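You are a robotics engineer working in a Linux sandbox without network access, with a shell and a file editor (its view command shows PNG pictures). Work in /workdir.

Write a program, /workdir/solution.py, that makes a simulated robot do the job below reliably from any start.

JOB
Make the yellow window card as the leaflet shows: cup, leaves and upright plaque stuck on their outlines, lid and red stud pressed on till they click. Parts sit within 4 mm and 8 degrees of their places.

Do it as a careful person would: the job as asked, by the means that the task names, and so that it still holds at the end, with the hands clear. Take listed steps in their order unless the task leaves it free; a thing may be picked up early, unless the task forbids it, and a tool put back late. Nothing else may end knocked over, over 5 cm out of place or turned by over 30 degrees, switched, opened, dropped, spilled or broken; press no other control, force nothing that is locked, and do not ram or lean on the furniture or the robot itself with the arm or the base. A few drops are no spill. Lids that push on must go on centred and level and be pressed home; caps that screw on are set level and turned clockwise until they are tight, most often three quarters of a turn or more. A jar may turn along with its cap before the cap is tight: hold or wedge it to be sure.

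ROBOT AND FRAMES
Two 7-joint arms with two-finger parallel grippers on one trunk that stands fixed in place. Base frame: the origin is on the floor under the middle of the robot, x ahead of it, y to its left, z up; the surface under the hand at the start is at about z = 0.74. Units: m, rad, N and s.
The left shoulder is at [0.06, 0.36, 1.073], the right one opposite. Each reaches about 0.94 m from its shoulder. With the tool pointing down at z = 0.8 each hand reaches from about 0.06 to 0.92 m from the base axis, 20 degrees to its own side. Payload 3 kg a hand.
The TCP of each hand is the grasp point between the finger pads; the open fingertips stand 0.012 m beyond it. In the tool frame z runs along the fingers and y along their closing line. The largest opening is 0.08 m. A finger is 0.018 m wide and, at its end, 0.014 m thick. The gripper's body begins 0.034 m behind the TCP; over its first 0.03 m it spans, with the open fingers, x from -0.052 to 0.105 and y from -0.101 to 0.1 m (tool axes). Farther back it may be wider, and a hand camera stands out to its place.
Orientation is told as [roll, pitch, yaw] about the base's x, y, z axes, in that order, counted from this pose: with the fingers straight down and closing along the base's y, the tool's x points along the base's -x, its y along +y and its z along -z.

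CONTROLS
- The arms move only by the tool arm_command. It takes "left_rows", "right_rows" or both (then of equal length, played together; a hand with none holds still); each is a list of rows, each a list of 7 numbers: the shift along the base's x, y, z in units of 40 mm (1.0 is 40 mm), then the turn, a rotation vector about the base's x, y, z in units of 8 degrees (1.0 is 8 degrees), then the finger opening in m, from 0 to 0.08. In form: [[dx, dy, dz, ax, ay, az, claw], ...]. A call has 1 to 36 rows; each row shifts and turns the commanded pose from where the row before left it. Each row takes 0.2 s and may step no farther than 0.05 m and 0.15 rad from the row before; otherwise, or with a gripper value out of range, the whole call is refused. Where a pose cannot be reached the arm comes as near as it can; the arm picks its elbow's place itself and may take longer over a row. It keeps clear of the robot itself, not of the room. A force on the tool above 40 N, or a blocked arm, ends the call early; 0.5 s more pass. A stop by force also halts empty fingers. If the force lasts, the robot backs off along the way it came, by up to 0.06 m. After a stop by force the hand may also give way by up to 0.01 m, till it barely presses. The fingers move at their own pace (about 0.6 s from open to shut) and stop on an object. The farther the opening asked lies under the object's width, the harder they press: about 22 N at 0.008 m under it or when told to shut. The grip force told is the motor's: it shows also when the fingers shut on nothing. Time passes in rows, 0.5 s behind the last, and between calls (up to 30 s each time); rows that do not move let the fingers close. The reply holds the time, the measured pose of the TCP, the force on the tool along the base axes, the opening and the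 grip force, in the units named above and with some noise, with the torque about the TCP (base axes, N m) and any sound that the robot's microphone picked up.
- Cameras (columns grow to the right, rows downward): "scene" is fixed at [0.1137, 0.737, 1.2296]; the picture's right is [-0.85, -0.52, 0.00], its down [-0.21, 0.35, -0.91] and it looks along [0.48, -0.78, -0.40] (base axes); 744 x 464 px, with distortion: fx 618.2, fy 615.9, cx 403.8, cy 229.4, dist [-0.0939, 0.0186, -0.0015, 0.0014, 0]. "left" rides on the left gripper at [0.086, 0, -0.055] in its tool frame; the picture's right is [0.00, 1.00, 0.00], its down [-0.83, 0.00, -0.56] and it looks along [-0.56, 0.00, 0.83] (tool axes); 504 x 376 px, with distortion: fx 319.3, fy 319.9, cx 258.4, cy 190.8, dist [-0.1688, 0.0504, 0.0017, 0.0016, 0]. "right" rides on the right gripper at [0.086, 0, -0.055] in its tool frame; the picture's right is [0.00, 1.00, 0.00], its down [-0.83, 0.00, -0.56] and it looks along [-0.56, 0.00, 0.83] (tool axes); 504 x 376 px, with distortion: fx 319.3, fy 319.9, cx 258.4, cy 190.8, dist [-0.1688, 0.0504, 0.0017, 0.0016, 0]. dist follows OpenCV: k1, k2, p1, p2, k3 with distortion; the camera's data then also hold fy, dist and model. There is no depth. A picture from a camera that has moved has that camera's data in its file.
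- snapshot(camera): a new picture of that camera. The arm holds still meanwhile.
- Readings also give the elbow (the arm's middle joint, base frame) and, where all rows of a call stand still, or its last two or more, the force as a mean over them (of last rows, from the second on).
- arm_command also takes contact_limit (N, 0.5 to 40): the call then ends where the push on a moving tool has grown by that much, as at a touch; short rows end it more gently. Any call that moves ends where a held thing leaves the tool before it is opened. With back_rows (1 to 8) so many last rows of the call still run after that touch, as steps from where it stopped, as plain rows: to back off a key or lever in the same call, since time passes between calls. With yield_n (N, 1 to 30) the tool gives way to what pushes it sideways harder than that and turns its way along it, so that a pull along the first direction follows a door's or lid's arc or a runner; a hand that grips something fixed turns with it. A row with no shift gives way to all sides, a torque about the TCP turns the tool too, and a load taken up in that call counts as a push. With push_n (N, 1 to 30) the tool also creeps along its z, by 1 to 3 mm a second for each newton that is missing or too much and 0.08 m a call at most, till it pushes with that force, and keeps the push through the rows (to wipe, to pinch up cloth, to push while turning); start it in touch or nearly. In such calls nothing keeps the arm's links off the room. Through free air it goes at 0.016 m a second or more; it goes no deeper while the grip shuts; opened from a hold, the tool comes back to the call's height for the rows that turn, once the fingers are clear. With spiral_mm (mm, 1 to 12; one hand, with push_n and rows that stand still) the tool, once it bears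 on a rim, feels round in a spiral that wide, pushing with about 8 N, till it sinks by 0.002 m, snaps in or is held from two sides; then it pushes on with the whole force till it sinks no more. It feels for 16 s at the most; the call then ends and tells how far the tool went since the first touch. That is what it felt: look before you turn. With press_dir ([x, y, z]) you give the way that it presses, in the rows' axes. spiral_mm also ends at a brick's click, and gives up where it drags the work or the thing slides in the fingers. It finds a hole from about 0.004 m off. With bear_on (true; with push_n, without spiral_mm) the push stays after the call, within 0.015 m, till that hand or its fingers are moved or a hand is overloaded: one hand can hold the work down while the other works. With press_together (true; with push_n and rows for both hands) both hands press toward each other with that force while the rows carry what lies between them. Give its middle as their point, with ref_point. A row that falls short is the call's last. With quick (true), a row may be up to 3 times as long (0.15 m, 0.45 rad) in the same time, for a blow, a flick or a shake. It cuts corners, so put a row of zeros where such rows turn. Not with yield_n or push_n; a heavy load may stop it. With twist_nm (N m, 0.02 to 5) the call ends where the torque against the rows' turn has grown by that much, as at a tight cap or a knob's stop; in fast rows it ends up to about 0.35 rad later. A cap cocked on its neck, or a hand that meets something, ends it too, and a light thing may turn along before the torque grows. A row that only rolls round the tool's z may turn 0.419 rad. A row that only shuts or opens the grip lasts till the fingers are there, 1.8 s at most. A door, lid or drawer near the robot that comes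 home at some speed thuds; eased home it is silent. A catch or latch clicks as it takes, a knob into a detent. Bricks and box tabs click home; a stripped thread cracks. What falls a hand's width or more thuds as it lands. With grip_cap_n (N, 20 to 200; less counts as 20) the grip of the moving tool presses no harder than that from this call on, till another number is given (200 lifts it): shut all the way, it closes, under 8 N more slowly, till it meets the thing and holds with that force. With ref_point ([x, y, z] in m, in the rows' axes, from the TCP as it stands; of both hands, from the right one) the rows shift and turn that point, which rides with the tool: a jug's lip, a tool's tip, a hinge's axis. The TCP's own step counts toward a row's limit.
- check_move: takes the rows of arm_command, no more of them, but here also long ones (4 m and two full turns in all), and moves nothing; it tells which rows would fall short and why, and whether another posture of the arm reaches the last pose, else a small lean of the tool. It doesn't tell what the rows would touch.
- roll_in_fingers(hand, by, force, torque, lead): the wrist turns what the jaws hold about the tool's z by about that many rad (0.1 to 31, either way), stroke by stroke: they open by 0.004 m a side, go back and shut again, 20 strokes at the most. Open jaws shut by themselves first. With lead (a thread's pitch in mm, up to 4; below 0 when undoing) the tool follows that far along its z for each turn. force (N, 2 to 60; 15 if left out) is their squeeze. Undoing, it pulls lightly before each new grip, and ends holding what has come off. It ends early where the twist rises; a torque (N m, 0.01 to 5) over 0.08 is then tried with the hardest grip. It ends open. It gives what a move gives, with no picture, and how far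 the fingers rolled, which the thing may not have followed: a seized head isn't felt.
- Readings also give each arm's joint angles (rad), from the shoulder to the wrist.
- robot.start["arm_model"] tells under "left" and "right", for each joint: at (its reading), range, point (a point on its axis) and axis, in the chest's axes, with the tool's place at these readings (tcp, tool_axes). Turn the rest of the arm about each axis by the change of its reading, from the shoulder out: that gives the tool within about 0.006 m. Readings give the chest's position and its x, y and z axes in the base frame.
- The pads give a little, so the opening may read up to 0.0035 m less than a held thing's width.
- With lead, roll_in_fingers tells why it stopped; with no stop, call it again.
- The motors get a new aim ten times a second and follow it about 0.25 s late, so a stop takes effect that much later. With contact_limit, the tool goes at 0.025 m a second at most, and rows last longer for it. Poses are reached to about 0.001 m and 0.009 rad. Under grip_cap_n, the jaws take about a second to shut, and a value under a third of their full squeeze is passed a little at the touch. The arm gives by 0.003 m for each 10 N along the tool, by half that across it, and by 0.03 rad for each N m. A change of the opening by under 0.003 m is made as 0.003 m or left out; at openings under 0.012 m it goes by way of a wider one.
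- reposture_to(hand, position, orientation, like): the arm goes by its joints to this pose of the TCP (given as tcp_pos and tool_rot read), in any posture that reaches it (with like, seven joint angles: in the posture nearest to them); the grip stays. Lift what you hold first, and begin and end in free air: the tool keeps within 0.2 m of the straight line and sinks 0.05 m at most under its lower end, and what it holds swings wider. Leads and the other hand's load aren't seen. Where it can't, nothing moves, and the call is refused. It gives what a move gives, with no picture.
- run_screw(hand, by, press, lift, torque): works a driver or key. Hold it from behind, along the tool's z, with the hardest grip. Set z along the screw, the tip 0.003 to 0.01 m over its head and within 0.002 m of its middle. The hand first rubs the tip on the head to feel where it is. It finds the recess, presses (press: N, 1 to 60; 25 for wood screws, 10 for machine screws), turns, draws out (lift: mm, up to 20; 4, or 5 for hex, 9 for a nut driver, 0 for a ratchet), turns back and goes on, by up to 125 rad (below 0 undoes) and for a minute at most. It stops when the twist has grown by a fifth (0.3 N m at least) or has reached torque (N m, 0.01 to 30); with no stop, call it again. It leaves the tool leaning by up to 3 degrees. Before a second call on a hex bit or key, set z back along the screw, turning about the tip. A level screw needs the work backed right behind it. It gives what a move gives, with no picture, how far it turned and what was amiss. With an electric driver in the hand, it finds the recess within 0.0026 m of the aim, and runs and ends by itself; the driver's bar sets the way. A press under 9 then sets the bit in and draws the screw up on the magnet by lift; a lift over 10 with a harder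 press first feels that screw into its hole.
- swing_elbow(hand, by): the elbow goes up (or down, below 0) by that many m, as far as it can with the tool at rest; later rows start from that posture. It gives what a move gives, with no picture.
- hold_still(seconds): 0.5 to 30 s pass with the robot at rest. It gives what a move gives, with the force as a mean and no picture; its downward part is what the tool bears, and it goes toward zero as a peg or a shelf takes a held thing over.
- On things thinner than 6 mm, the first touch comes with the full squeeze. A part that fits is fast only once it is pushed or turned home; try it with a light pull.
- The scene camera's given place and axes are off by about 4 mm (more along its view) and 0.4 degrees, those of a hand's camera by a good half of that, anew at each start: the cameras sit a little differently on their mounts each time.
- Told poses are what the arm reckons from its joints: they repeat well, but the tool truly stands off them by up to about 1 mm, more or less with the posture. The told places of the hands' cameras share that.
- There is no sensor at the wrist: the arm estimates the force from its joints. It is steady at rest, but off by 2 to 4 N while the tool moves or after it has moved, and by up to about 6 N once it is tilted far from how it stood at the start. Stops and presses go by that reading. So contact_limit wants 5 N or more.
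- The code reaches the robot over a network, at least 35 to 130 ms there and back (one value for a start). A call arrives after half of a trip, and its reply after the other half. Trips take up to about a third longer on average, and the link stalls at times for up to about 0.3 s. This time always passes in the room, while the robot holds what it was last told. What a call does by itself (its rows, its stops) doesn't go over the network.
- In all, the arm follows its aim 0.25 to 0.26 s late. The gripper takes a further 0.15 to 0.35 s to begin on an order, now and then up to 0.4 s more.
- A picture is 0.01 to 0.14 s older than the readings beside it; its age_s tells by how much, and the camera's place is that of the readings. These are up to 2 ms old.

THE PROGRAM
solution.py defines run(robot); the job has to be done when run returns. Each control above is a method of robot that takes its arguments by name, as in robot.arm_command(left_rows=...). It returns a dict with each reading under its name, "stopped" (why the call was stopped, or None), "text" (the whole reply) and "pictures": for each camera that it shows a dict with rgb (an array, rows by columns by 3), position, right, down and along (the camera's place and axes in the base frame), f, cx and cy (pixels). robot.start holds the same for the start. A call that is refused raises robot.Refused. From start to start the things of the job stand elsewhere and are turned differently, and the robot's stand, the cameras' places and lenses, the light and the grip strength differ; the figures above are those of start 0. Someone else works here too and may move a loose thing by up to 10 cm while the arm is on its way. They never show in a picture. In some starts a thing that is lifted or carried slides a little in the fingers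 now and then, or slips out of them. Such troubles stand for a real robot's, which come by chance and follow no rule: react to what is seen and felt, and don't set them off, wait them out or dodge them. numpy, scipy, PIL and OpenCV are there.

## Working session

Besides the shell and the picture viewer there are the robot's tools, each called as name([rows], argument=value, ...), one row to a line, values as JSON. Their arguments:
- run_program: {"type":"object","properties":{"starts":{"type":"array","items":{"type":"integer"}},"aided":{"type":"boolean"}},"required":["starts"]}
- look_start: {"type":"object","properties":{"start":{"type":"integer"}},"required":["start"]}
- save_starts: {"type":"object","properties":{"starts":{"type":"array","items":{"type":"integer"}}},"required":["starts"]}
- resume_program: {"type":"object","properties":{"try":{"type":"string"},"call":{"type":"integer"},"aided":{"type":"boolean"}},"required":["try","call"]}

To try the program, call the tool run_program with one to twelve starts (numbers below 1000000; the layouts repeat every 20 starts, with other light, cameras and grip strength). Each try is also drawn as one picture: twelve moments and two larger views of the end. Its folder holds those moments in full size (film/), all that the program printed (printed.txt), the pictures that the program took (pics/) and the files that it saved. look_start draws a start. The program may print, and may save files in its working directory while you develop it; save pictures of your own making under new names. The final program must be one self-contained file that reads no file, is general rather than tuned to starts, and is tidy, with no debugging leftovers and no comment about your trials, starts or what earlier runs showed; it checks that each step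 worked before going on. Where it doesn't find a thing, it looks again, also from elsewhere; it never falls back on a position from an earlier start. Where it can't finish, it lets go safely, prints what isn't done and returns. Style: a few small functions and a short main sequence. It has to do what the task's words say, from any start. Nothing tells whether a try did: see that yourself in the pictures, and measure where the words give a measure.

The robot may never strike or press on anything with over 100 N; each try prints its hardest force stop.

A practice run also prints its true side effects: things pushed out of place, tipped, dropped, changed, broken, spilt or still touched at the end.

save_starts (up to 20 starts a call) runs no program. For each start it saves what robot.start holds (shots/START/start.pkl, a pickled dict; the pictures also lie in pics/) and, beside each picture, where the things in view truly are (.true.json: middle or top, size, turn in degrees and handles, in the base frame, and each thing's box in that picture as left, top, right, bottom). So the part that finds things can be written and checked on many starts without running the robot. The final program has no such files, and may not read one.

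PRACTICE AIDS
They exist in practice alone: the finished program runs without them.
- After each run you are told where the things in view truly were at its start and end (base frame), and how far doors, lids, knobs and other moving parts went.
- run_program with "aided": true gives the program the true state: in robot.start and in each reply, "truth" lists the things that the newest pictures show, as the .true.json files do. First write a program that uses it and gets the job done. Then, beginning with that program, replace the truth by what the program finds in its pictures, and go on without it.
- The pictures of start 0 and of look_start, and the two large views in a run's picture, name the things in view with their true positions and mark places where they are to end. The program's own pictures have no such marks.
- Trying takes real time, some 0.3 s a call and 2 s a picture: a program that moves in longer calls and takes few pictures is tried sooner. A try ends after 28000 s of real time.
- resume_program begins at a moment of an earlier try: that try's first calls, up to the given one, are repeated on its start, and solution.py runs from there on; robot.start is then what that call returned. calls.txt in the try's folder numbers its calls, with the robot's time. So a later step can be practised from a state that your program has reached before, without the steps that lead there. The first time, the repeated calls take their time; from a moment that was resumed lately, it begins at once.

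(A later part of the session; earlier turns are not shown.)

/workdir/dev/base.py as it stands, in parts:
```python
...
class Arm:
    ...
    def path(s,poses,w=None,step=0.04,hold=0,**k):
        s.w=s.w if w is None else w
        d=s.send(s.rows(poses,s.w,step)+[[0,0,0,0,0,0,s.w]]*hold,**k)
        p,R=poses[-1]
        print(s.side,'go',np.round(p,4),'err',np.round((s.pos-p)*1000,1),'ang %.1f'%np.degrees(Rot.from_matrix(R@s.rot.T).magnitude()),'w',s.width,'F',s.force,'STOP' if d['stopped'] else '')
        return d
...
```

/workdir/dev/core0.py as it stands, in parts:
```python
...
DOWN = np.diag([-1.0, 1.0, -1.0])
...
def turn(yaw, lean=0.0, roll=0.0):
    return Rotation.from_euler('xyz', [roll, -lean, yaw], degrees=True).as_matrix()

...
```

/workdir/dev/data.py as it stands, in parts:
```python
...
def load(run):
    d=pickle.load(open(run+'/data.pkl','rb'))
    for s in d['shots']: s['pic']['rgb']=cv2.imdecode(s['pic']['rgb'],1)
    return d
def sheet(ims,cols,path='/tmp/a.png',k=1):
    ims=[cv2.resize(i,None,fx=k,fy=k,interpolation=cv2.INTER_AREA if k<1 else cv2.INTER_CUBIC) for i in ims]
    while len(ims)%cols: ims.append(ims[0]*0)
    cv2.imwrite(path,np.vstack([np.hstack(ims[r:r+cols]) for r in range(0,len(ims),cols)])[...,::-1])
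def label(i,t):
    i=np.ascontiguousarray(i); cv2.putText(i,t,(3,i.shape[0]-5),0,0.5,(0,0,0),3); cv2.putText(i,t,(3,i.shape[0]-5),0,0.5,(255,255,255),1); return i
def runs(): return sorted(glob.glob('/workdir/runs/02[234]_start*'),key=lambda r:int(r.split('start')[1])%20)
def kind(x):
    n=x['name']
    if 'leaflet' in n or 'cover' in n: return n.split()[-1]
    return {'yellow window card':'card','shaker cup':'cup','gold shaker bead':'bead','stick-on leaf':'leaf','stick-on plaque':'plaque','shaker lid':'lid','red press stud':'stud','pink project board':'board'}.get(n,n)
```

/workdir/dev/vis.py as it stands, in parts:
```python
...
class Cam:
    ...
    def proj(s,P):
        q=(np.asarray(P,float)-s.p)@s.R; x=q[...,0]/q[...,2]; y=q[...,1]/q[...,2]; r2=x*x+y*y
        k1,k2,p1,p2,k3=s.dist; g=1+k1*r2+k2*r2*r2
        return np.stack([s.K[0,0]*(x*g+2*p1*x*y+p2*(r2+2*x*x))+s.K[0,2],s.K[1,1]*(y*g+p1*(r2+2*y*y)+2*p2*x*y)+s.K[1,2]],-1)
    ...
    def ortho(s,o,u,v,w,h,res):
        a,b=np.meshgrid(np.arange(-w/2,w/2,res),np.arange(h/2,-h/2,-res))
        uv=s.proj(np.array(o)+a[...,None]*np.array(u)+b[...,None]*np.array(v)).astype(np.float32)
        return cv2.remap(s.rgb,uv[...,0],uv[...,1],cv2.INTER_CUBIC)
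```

```bash
cd /workdir; ls; ls dev; cat dev/core0.py
```

```text
dev
pics
runs
shots
solution.py
start0
base.py
collect.py
colours.py
core0.py
data.py
e1.py
e10.py
e11.py
e12.py
e13.py
e2.py
e3.py
e4.py
e5.py
e6.py
e7.py
e8.py
e9.py
layouts.py
mont.py
vis.py
import cv2
import numpy as np
from scipy.spatial.transform import Rotation

UP = np.array([0.0, 0.0, 1.0])
DOWN = np.diag([-1.0, 1.0, -1.0])
LENS = np.array([0.086, 0.0, -0.055])
GAZE = np.array([-0.5615, 0.0, 0.8275])

def turn(yaw, lean=0.0, roll=0.0):
    return Rotation.from_euler('xyz', [roll, -lean, yaw], degrees=True).as_matrix()

def wrap(angle, middle=0.0, period=360.0):
    return (angle - middle + period / 2) % period - period / 2 + middle

class Hand:
    def __init__(self, robot, side):
        self.robot, self.side = robot, side
        self.sign = 1 if side == 'left' else -1
        self.shoulder = np.array([0.06, 0.36 * self.sign])
        self.mid_yaw = -65.0 * self.sign
        self.opening = 0.08
        self.read(robot.start)

    def read(self, reply):
        self.reply = reply
        self.pos = np.array(reply[self.side + '_tcp_pos'])
        roll, pitch, yaw = np.degrees(reply[self.side + '_tool_rot'])
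        self.att = np.array([wrap(yaw, self.mid_yaw), -pitch, roll])
        self.width = reply[self.side + '_width']

    def send(self, rows, **options):
        for i in range(0, len(rows), 36):
            self.read(self.robot.arm_command(**{self.side + '_rows': rows[i:i + 36]}, **options))
            if self.reply['stopped']:
                break
        return self.reply

    def follow(self, poses, opening=None, step=0.04, **options):
        if opening is not None:
            self.opening = opening
        rows, pos, att = [], self.pos, self.att
        for goal, aim in poses:
            aim = np.array([wrap(aim[0], self.mid_yaw), *aim[1:], 0, 0][:3], float)
            n = int(max(np.linalg.norm(goal - pos) / step, np.linalg.norm(aim - att) / 7.5)) + 1
            turns = [turn(*a) for a in np.linspace(att, aim, n + 1)]
            for a, b in zip(turns, turns[1:]):
                spin = Rotation.from_matrix(b @ a.T).as_rotvec(degrees=True)
                rows.append([*((goal - pos) / n / 0.04).tolist(), *(spin / 8).tolist(), self.opening])
            pos, att = goal, aim
        return self.send(rows, **options)

    def move(self, pos, att=None, **options):
        pos = np.array(pos, float); att = self.att if att is None else att
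        r = self.follow([(pos, att)], **options)
        if np.linalg.norm(self.pos-pos)>0.003 or r['stopped']: print(self.side,'move',np.round(pos,3),np.round(att),'err',np.round((self.pos-pos)*1000,1),r['stopped'])
        return r
```

```bash
cd /workdir; cat dev/collect.py; cat dev/data.py; cat dev/vis.py; cat dev/colours.py; ls -la /tmp/a.png
```

```text
import pickle
def run(robot):
    H={s:Hand(robot,s) for s in('left','right')}; out=[]; T={}
    def snap(h,label,**k):
        d=robot.snapshot(camera=h.side)
        for x in d['truth']: T[(x['name'],tuple(np.round(x['centre'],2)))]=x
        p=dict(d['pictures'][h.side]); p['rgb']=cv2.imencode('.png',p['rgb'])[1]
        out.append(dict(label=label,side=h.side,pic=p,truth=d['truth'],pos=h.pos,att=h.att,width=h.width,**k))
    for h in H.values():
        p=dict(robot.start['pictures'][h.side]); p['rgb']=cv2.imencode('.png',p['rgb'])[1]
        out.append(dict(label='start',side=h.side,pic=p,truth=robot.start['truth'],pos=h.pos,att=h.att,width=h.width))
    for h in H.values():
        h.move([0.70,0.23*h.sign,1.04],(0,-14)); snap(h,'survey')
        h.move([0.55,0.23*h.sign,1.02],(0,-28)); snap(h,'survey')
        h.move([0.38,0.35*h.sign,1.0],(0,0))
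    g=lambda n:[x for x in T.values() if n in x['name'] and 'cover' not in x['name'] and 'leaflet' not in x['name']]
    def look(h,x,label,w,yaw=None):
        c=np.array(x['centre']); d=c[:2]-h.shoulder; r=np.linalg.norm(d)
        lean=np.clip((r-0.785)/0.0033,0,30); y=np.degrees(np.arctan2(d[1],d[0])) if lean else 0
        if yaw is not None: y,lean=yaw,0
        att=(y,lean) if lean<16 else (y+180,-lean)
        tcp=np.array([*c[:2],x['foot_top_z'][0]+0.015])
        h.move(tcp+[0,0,0.075],att,opening=w); snap(h,label,thing=x)
        h.move(tcp+[0,0,0.03],att); snap(h,label,thing=x); h.move(tcp+[0,0,0.075],att)
    c=np.array(g('window card')[0]['centre']); a=np.radians(g('window card')[0]['yaw']); c=c-0.05*np.array([np.cos(a),np.sin(a),0])
    b=np.array(g('board')[0]['centre'])
    beads=sorted(g('bead'),key=lambda x:-x['centre'][0])
    for h,items in((H['left'],[(g('cup')[0],'cup',0.07,None),(g('lid')[0],'lid',0.078,None),(beads[0],'bead',0.036,None),(beads[-1],'bead',0.036,None)]),
                   (H['right'],[(g('stud')[0],'stud',0.036,None),(g('leaf')[0],'leaf',0.03,90),(g('plaque')[0],'plaque',0.074,0)])):
        R=turn(0,-15)@DOWN; h.move(c-R@(GAZE*0.28+LENS)+[0.02,0,0],(0,-15),opening=0.08); snap(h,'card',thing=g('window card')[0])
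        for it in items: look(h,*it)
        h.move([0.38,0.35*h.sign,1.0],(0,0))
    pickle.dump(dict(shots=out,things=list(T.values())),open('data.pkl','wb'))
import pickle,glob,cv2,numpy as np,sys
def load(run):
    d=pickle.load(open(run+'/data.pkl','rb'))
    for s in d['shots']: s['pic']['rgb']=cv2.imdecode(s['pic']['rgb'],1)
    return d
def sheet(ims,cols,path='/tmp/a.png',k=1):
    ims=[cv2.resize(i,None,fx=k,fy=k,interpolation=cv2.INTER_AREA if k<1 else cv2.INTER_CUBIC) for i in ims]
    while len(ims)%cols: ims.append(ims[0]*0)
    cv2.imwrite(path,np.vstack([np.hstack(ims[r:r+cols]) for r in range(0,len(ims),cols)])[...,::-1])
def label(i,t):
    i=np.ascontiguousarray(i); cv2.putText(i,t,(3,i.shape[0]-5),0,0.5,(0,0,0),3); cv2.putText(i,t,(3,i.shape[0]-5),0,0.5,(255,255,255),1); return i
def runs(): return sorted(glob.glob('/workdir/runs/02[234]_start*'),key=lambda r:int(r.split('start')[1])%20)
def kind(x):
    n=x['name']
    if 'leaflet' in n or 'cover' in n: return n.split()[-1]
    return {'yellow window card':'card','shaker cup':'cup','gold shaker bead':'bead','stick-on leaf':'leaf','stick-on plaque':'plaque','shaker lid':'lid','red press stud':'stud','pink project board':'board'}.get(n,n)
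import numpy as np, cv2, json, pickle
from scipy.spatial.transform import Rotation as Rot
R0=np.diag([-1.,1.,-1.])
def rpy(r=0,p=0,y=0): return Rot.from_euler('xyz',[r,p,y]).as_matrix()@R0
def load(path):
    d=json.load(open(path+'.json')); d['rgb']=cv2.imread(path+'.png')[...,::-1].copy(); return d
class Cam:
    def __init__(s,d):
        s.p=np.array(d['position'],float); s.R=np.array([d['right'],d['down'],d['along']],float).T
        s.K=np.array([[d['f'],0,d['cx']],[0,d['fy'],d['cy']],[0,0,1]]); s.dist=np.array(d['dist'],float); s.rgb=d['rgb']
    def proj(s,P):
        q=(np.asarray(P,float)-s.p)@s.R; x=q[...,0]/q[...,2]; y=q[...,1]/q[...,2]; r2=x*x+y*y
        k1,k2,p1,p2,k3=s.dist; g=1+k1*r2+k2*r2*r2
        return np.stack([s.K[0,0]*(x*g+2*p1*x*y+p2*(r2+2*x*x))+s.K[0,2],s.K[1,1]*(y*g+p1*(r2+2*y*y)+2*p2*x*y)+s.K[1,2]],-1)
    def ray(s,uv):
        n=cv2.undistortPoints(np.array(uv,float).reshape(-1,1,2),s.K,s.dist).reshape(-1,2)
        return np.c_[n,np.ones(len(n))]@s.R.T
    def at(s,uv,z):
        r=s.ray(uv); return s.p+r*((z-s.p[2])/r[:,2])[:,None]
    def ortho(s,o,u,v,w,h,res):
        a,b=np.meshgrid(np.arange(-w/2,w/2,res),np.arange(h/2,-h/2,-res))
        uv=s.proj(np.array(o)+a[...,None]*np.array(u)+b[...,None]*np.array(v)).astype(np.float32)
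        return cv2.remap(s.rgb,uv[...,0],uv[...,1],cv2.INTER_CUBIC)
import sys; sys.path.insert(0,'/workdir/dev')
from data import *; from vis import Cam
np.set_printoptions(precision=3,suppress=True)
pts={}
for r in runs():
    d=load(r); T=d['things']; b=np.array([x for x in T if kind(x)=='board'][0]['centre'])
    lf=[x for x in T if kind(x)=='leaflet'][0]; a=np.radians(lf['yaw']); u=np.array([np.cos(a),np.sin(a)]); v=np.array([-u[1],u[0]])
    c=np.array(lf['centre'][:2])-b[:2]-v*0.0965
    print(r[-3:],'leaflet foot',c-u*.21,c+u*.21)
    for s in d['shots']:
        if s['label']=='start': continue
        c=Cam(s['pic']); im=cv2.blur(c.rgb,(3,3)).astype(float)
        hsv=cv2.cvtColor(c.rgb,cv2.COLOR_RGB2HSV); m=(hsv[...,0]>150)&(hsv[...,0]<175)&(hsv[...,1]>80)
        if m.mean()<0.05: continue
        pink=np.median(im[m],0)
        for x in s['truth']:
            k=kind(x); p=np.array([*x['centre'][:2],x['foot_top_z'][1]]) if 'foot_top_z' in x else None
            if k=='card': p[2]=0.7513
            elif k=='cup': p[2]-=0.006
            elif k=='leaf': p[0]+=0.003
            elif k=='board': k='table'; p=p+[0.18,0.3,0]; p[2]=0.74
            elif k not in('bead','stud','lid'): continue
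            if (p-c.p)@c.R[:,2]<0.7*np.linalg.norm(p-c.p): continue
            uv=c.proj(p)
            if 5<uv[0]<499 and 5<uv[1]<270: pts.setdefault(k,[]).append((im[int(uv[1]),int(uv[0])],pink))
        pts.setdefault('board',[]).append((pink,pink))
out=np.full((500,1500,3),255,np.uint8)
cols=dict(card=(170,170,0),cup=(0,0,0),bead=(255,140,0),leaf=(0,170,0),lid=(0,0,255),stud=(255,0,0),board=(255,0,255),table=(120,70,20))
for j in(0,1):
    for h in range(-90,181,30): cv2.line(out,(int(j*750+(h+90)*2.7),0),(int(j*750+(h+90)*2.7),500),(220,220,220)); cv2.putText(out,str(h),(int(j*750+(h+90)*2.7),495),0,0.4,(0,0,0))
for s in range(0,11): cv2.line(out,(0,480-s*47),(1500,480-s*47),(220,220,220))
for k,v in pts.items():
    v=np.array(v)+1
    for j,col in enumerate((v[:,0],v[:,0]/v[:,1]*[200,90,150])):
        for h,s,_ in cv2.cvtColor((col/255).astype(np.float32)[None],cv2.COLOR_RGB2HSV)[0]:
            if (h+90)%360<275: cv2.circle(out,(int(j*750+(h+90)%360*2.7),int(480-s*470)),1,cols[k],-1)
cv2.imwrite('/tmp/a.png',out[...,::-1])
print(np.percentile(np.array(pts['board'])[:,0],[0,5,50,95,100],axis=0))
-rw-r--r-- 1 agent agent 47848 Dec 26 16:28 /tmp/a.png
```

View /tmp/a.png

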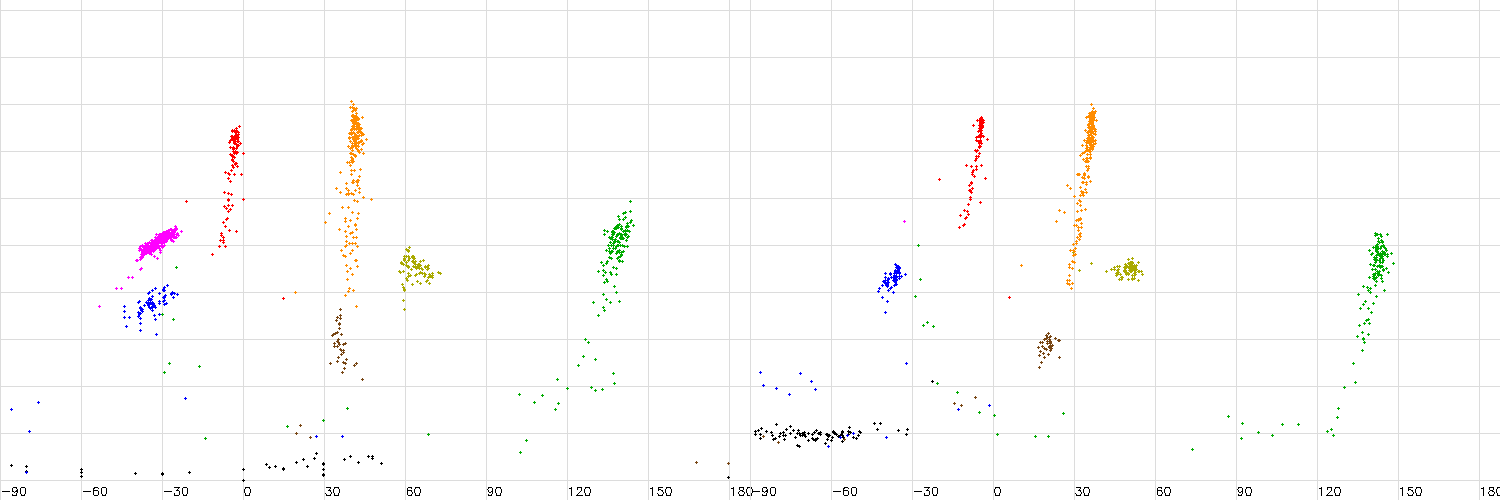

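```bash
cd /workdir; cat > /tmp/s.py <<'E'
import sys; sys.path.insert(0,'/workdir/dev')
from data import *
R=runs(); print([r[-3:] for r in R])
d=load(R[5])
sheet([label(s['pic']['rgb'].copy(),s['label']+' '+s['side']) for s in d['shots'][:12]],4,k=0.9)
E
python /tmp/s.py
```

```text
['100', 'rt1', '102', '103', '104', '105', '106', '107', '108', '109', '110', '111', '112', '113', '114', 't15', '116', '117', '118', '119']
```

View /tmp/a.png

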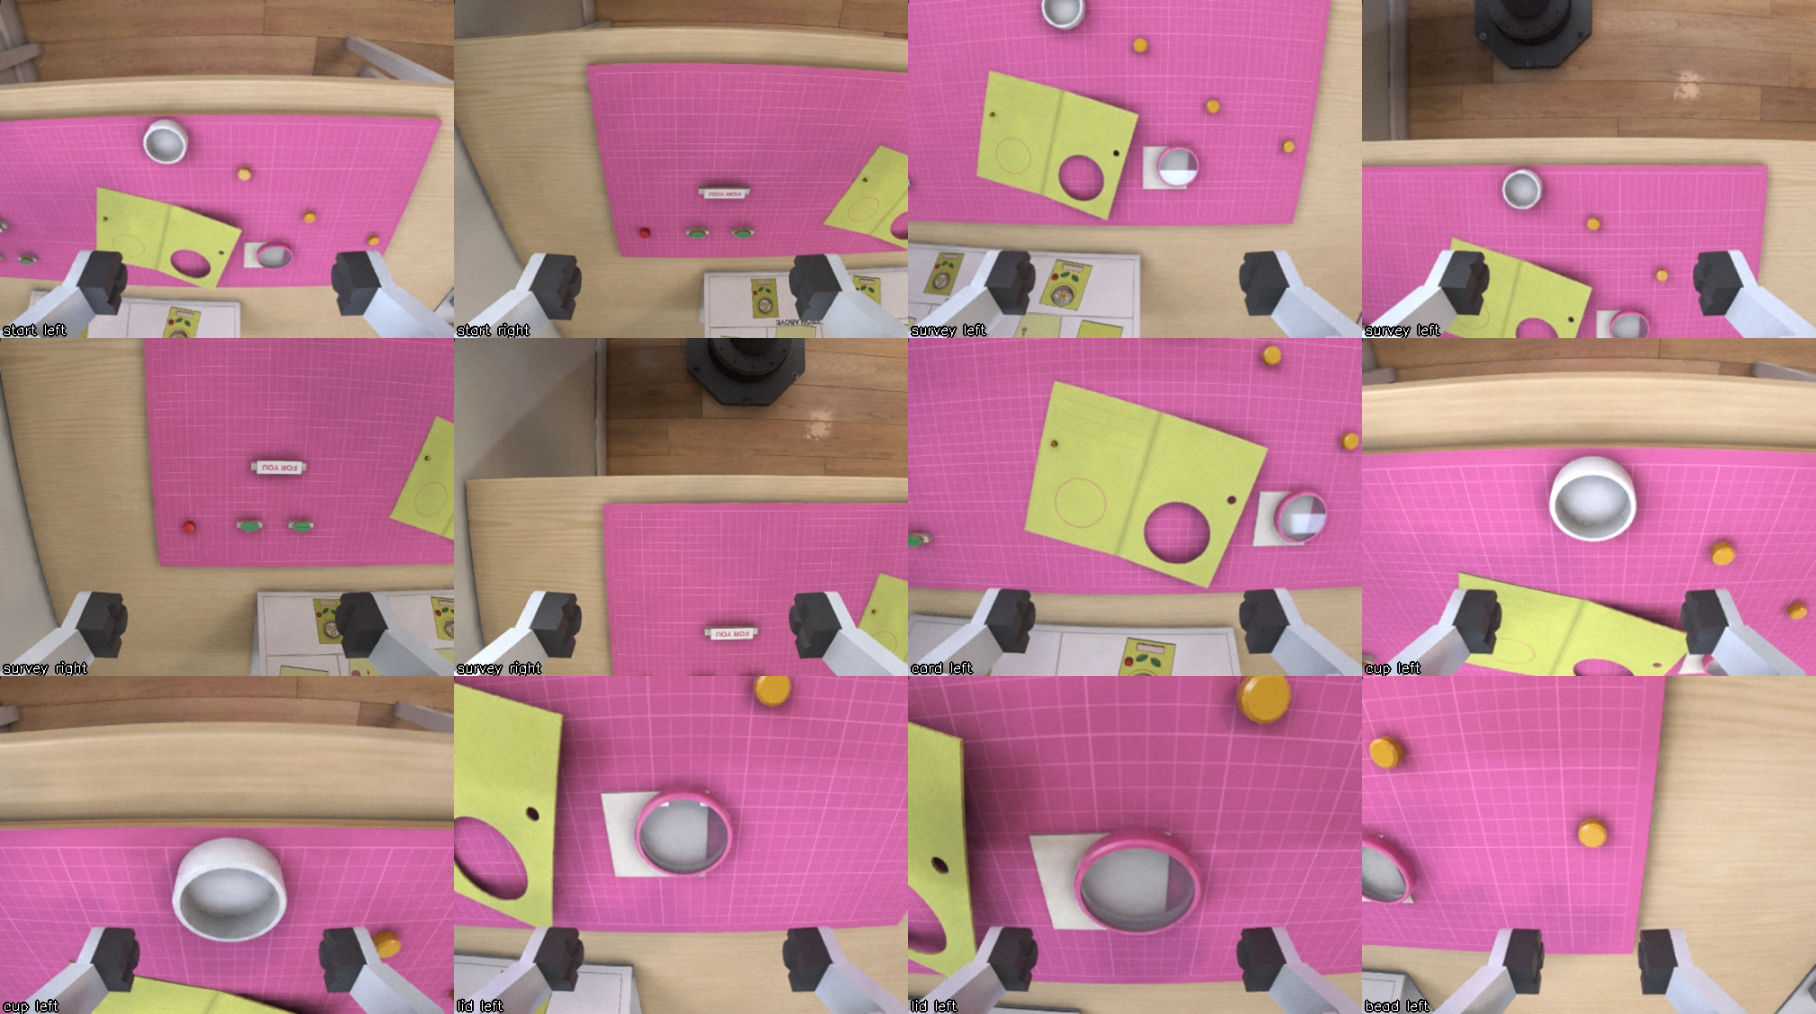

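```bash
cd /workdir; cat > /tmp/s.py <<'E'
import sys; sys.path.insert(0,'/workdir/dev')
from data import *; from vis import Cam
ims=[]
for r in runs():
    d=load(r); x=[t for t in d['things'] if kind(t)=='lid'][0]
    ss=[s for s in d['shots'] if s['side']=='left' and s['label'] in('survey','lid')]
    for s in ss:
        c=Cam(s['pic']); ims.append(label(c.ortho([*x['centre'][:2],0.76],[0,1,0],[-1,0,0],.09,.09,.0006)[:150,:150],r[-2:]))
sheet(ims,12)
E
python /tmp/s.py
```

```text
(no output)
```

View /tmp/a.png

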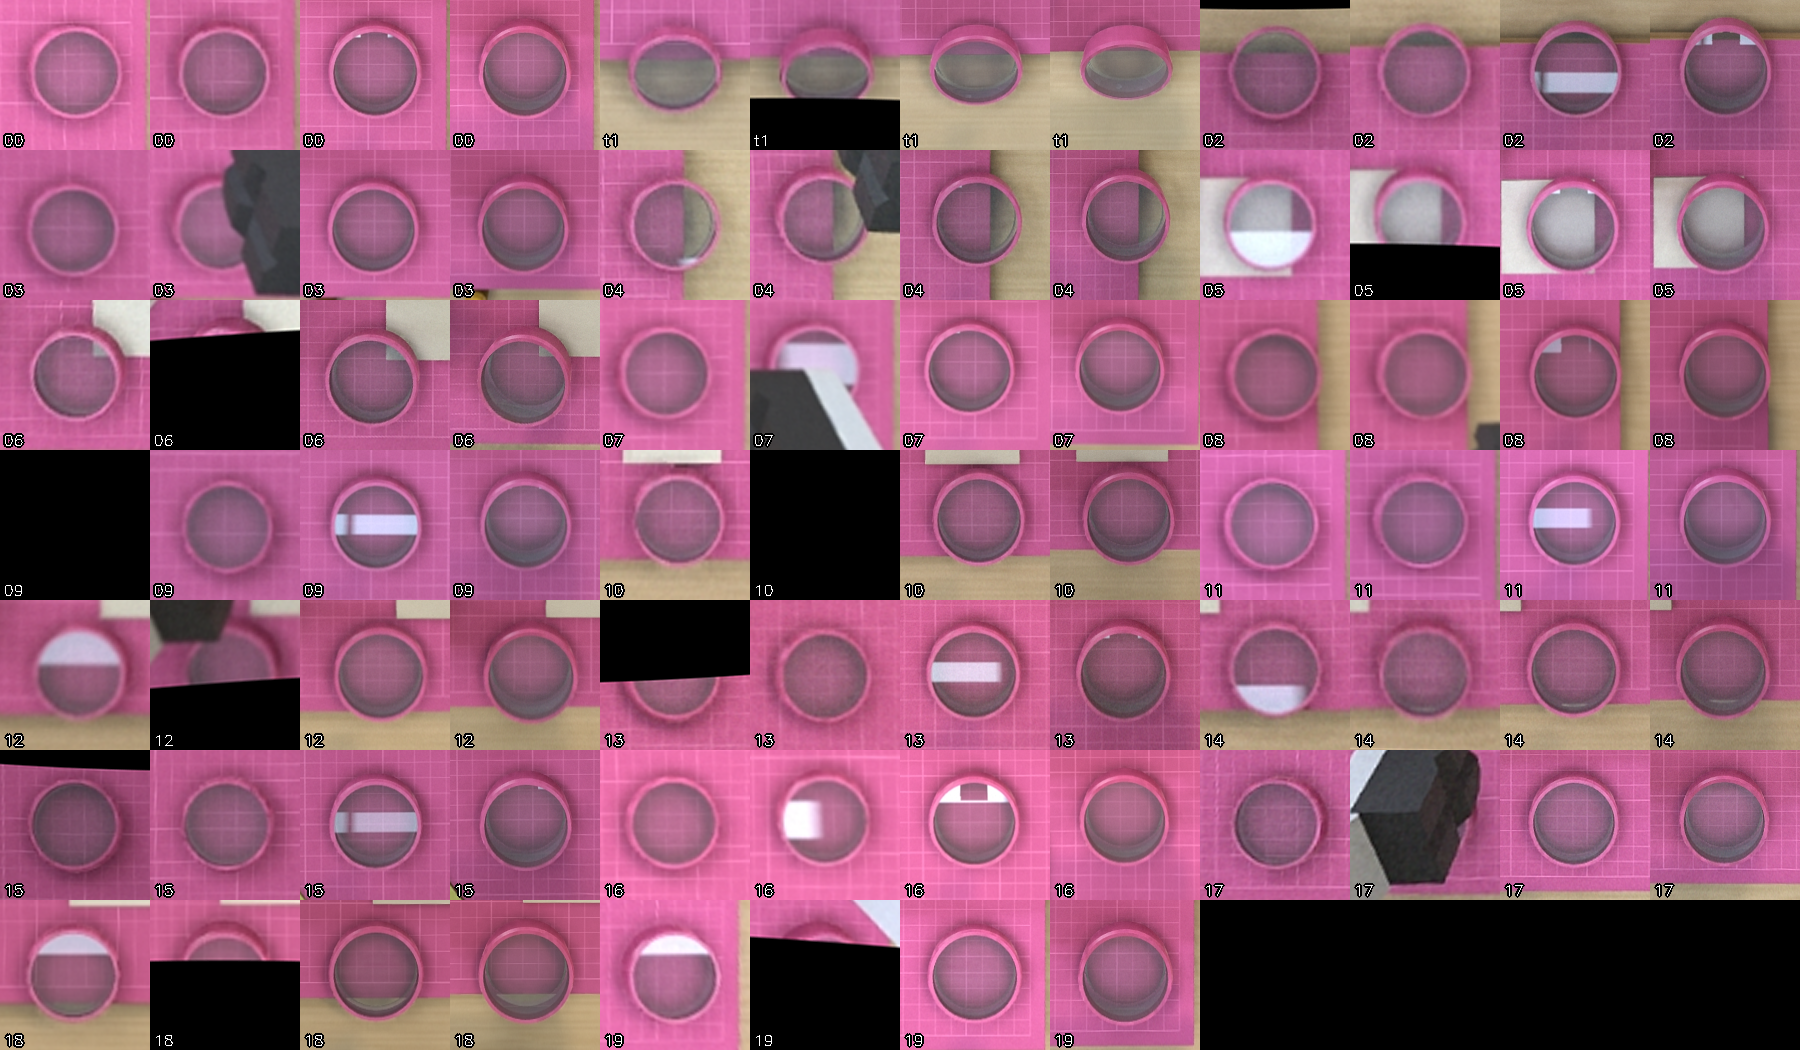

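```bash
cd /workdir; cat > /tmp/s.py <<'E'
import sys; sys.path.insert(0,'/workdir/dev')
from data import *; from vis import Cam
ims=[]
for r in runs()[1::2]:
    d=load(r)
    for k,side,w in(('cup','left',.09),('bead','left',.04),('stud','right',.04),('leaf','right',.05),('plaque','right',.09)):
        s1=[s for s in d['shots'] if s['label']==k][1]; x=s1['thing']
        sv=[s for s in d['shots'] if s['label']=='survey']
        p=np.array([*x['centre'][:2],x['foot_top_z'][1]])
        s0=min(sv,key=lambda s:np.linalg.norm(Cam(s['pic']).proj(p)-[252,150]))
        for s in (s0,s1):
            c=Cam(s['pic']); ims.append(label(c.ortho(p,[0,-1,0],[1,0,0],w,w,w/150)[:150,:150],r[-2:]))
sheet(ims,10)
E
python /tmp/s.py
```

```text
(no output)
```

View /tmp/a.png

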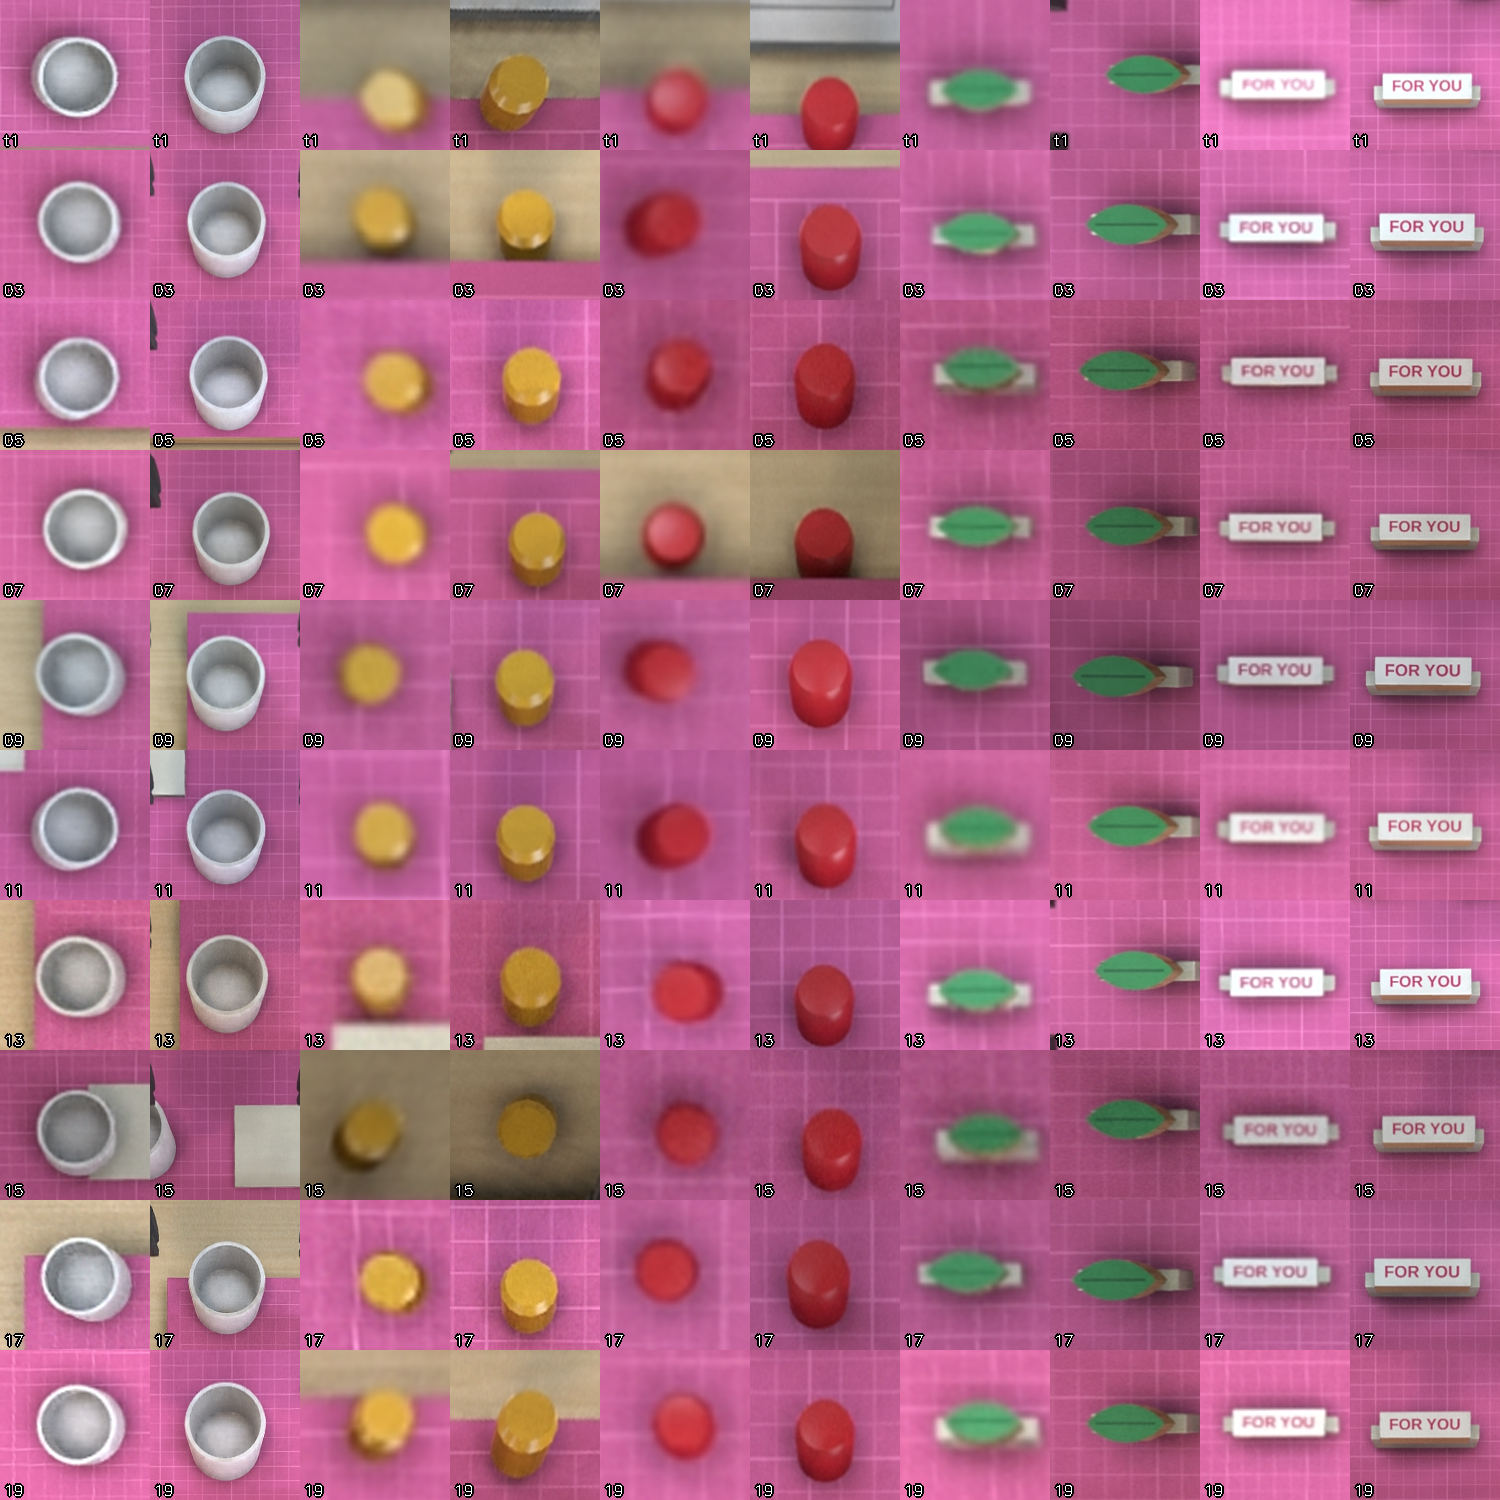

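```bash
cd /workdir; cat > /tmp/s.py <<'E'
import sys; sys.path.insert(0,'/workdir/dev')
from data import *; from vis import Cam
from core0 import *
np.set_printoptions(precision=4,suppress=True,linewidth=150)
ims=[]
for i,r in enumerate(runs()):
    d=load(r)
    for s in d['shots'][:2]:
        c=Cam(s['pic']); R=turn(*s['att'])@DOWN
        if i<5: print(r[-3:],s['side'],(c.p-s['pos'])@R,(R.T@c.R)[:,0],(R.T@c.R)[:,2],c.K[[0,1,0,1],[0,1,2,2]].round(1),c.dist[:2],s['width'])
        if i<4:
            g=(255*(c.rgb/255.)**0.6).astype(np.uint8)
            ims.append(np.hstack([g[265:376,50:160],g[265:376,350:460]]))
sheet(ims,2,k=3.5)
E
python /tmp/s.py
```

```text
100 left [ 0.0857 -0.0003 -0.0547] [0.0003 1.     0.0011] [-0.5628 -0.0008  0.8266] [319.3 319.9 258.4 190.8] [-0.1688  0.0504] 0.08
100 right [ 0.0857 -0.0003 -0.0539] [-0.0003  1.      0.0025] [-0.5628 -0.0023  0.8267] [319.3 319.9 258.4 190.8] [-0.1688  0.0504] 0.08
rt1 left [ 0.0856  0.     -0.0544] [ 0.0005  1.     -0.0001] [-0.5632  0.0004  0.8263] [319.3 319.9 258.4 190.8] [-0.1688  0.0504] 0.08
rt1 right [ 0.0866 -0.0003 -0.0538] [0.0009 1.     0.0003] [-0.5623  0.0002  0.827 ] [319.3 319.9 258.4 190.8] [-0.1688  0.0504] 0.08
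102 left [ 0.0856 -0.0002 -0.0546] [-0.0015  1.      0.    ] [-0.562  -0.0008  0.8272] [319.3 319.9 258.4 190.8] [-0.1688  0.0504] 0.0799
102 right [ 0.0858  0.0005 -0.0542] [-0.0022  1.     -0.0003] [-0.5618 -0.001   0.8272] [319.3 319.9 258.4 190.8] [-0.1688  0.0504] 0.0799
103 left [ 0.0857 -0.0001 -0.0546] [-0.0004  1.     -0.0007] [-0.5624  0.0004  0.8269] [319.3 319.9 258.4 190.8] [-0.1688  0.0504] 0.0801
103 right [ 0.0862 -0.0003 -0.0542] [-0.0006  1.     -0.0012] [-0.5621  0.0006  0.8271] [319.3 319.9 258.4 190.8] [-0.1688  0.0504] 0.0801
104 left [ 0.086   0.0001 -0.0548] [0.0004 1.     0.0004] [-0.5635 -0.0001  0.8262] [319.3 319.9 258.4 190.8] [-0.1688  0.0504] 0.08
104 right [ 0.085  -0.0004 -0.0541] [-0.0007  1.      0.0003] [-0.5623 -0.0006  0.8269] [319.3 319.9 258.4 190.8] [-0.1688  0.0504] 0.08
```

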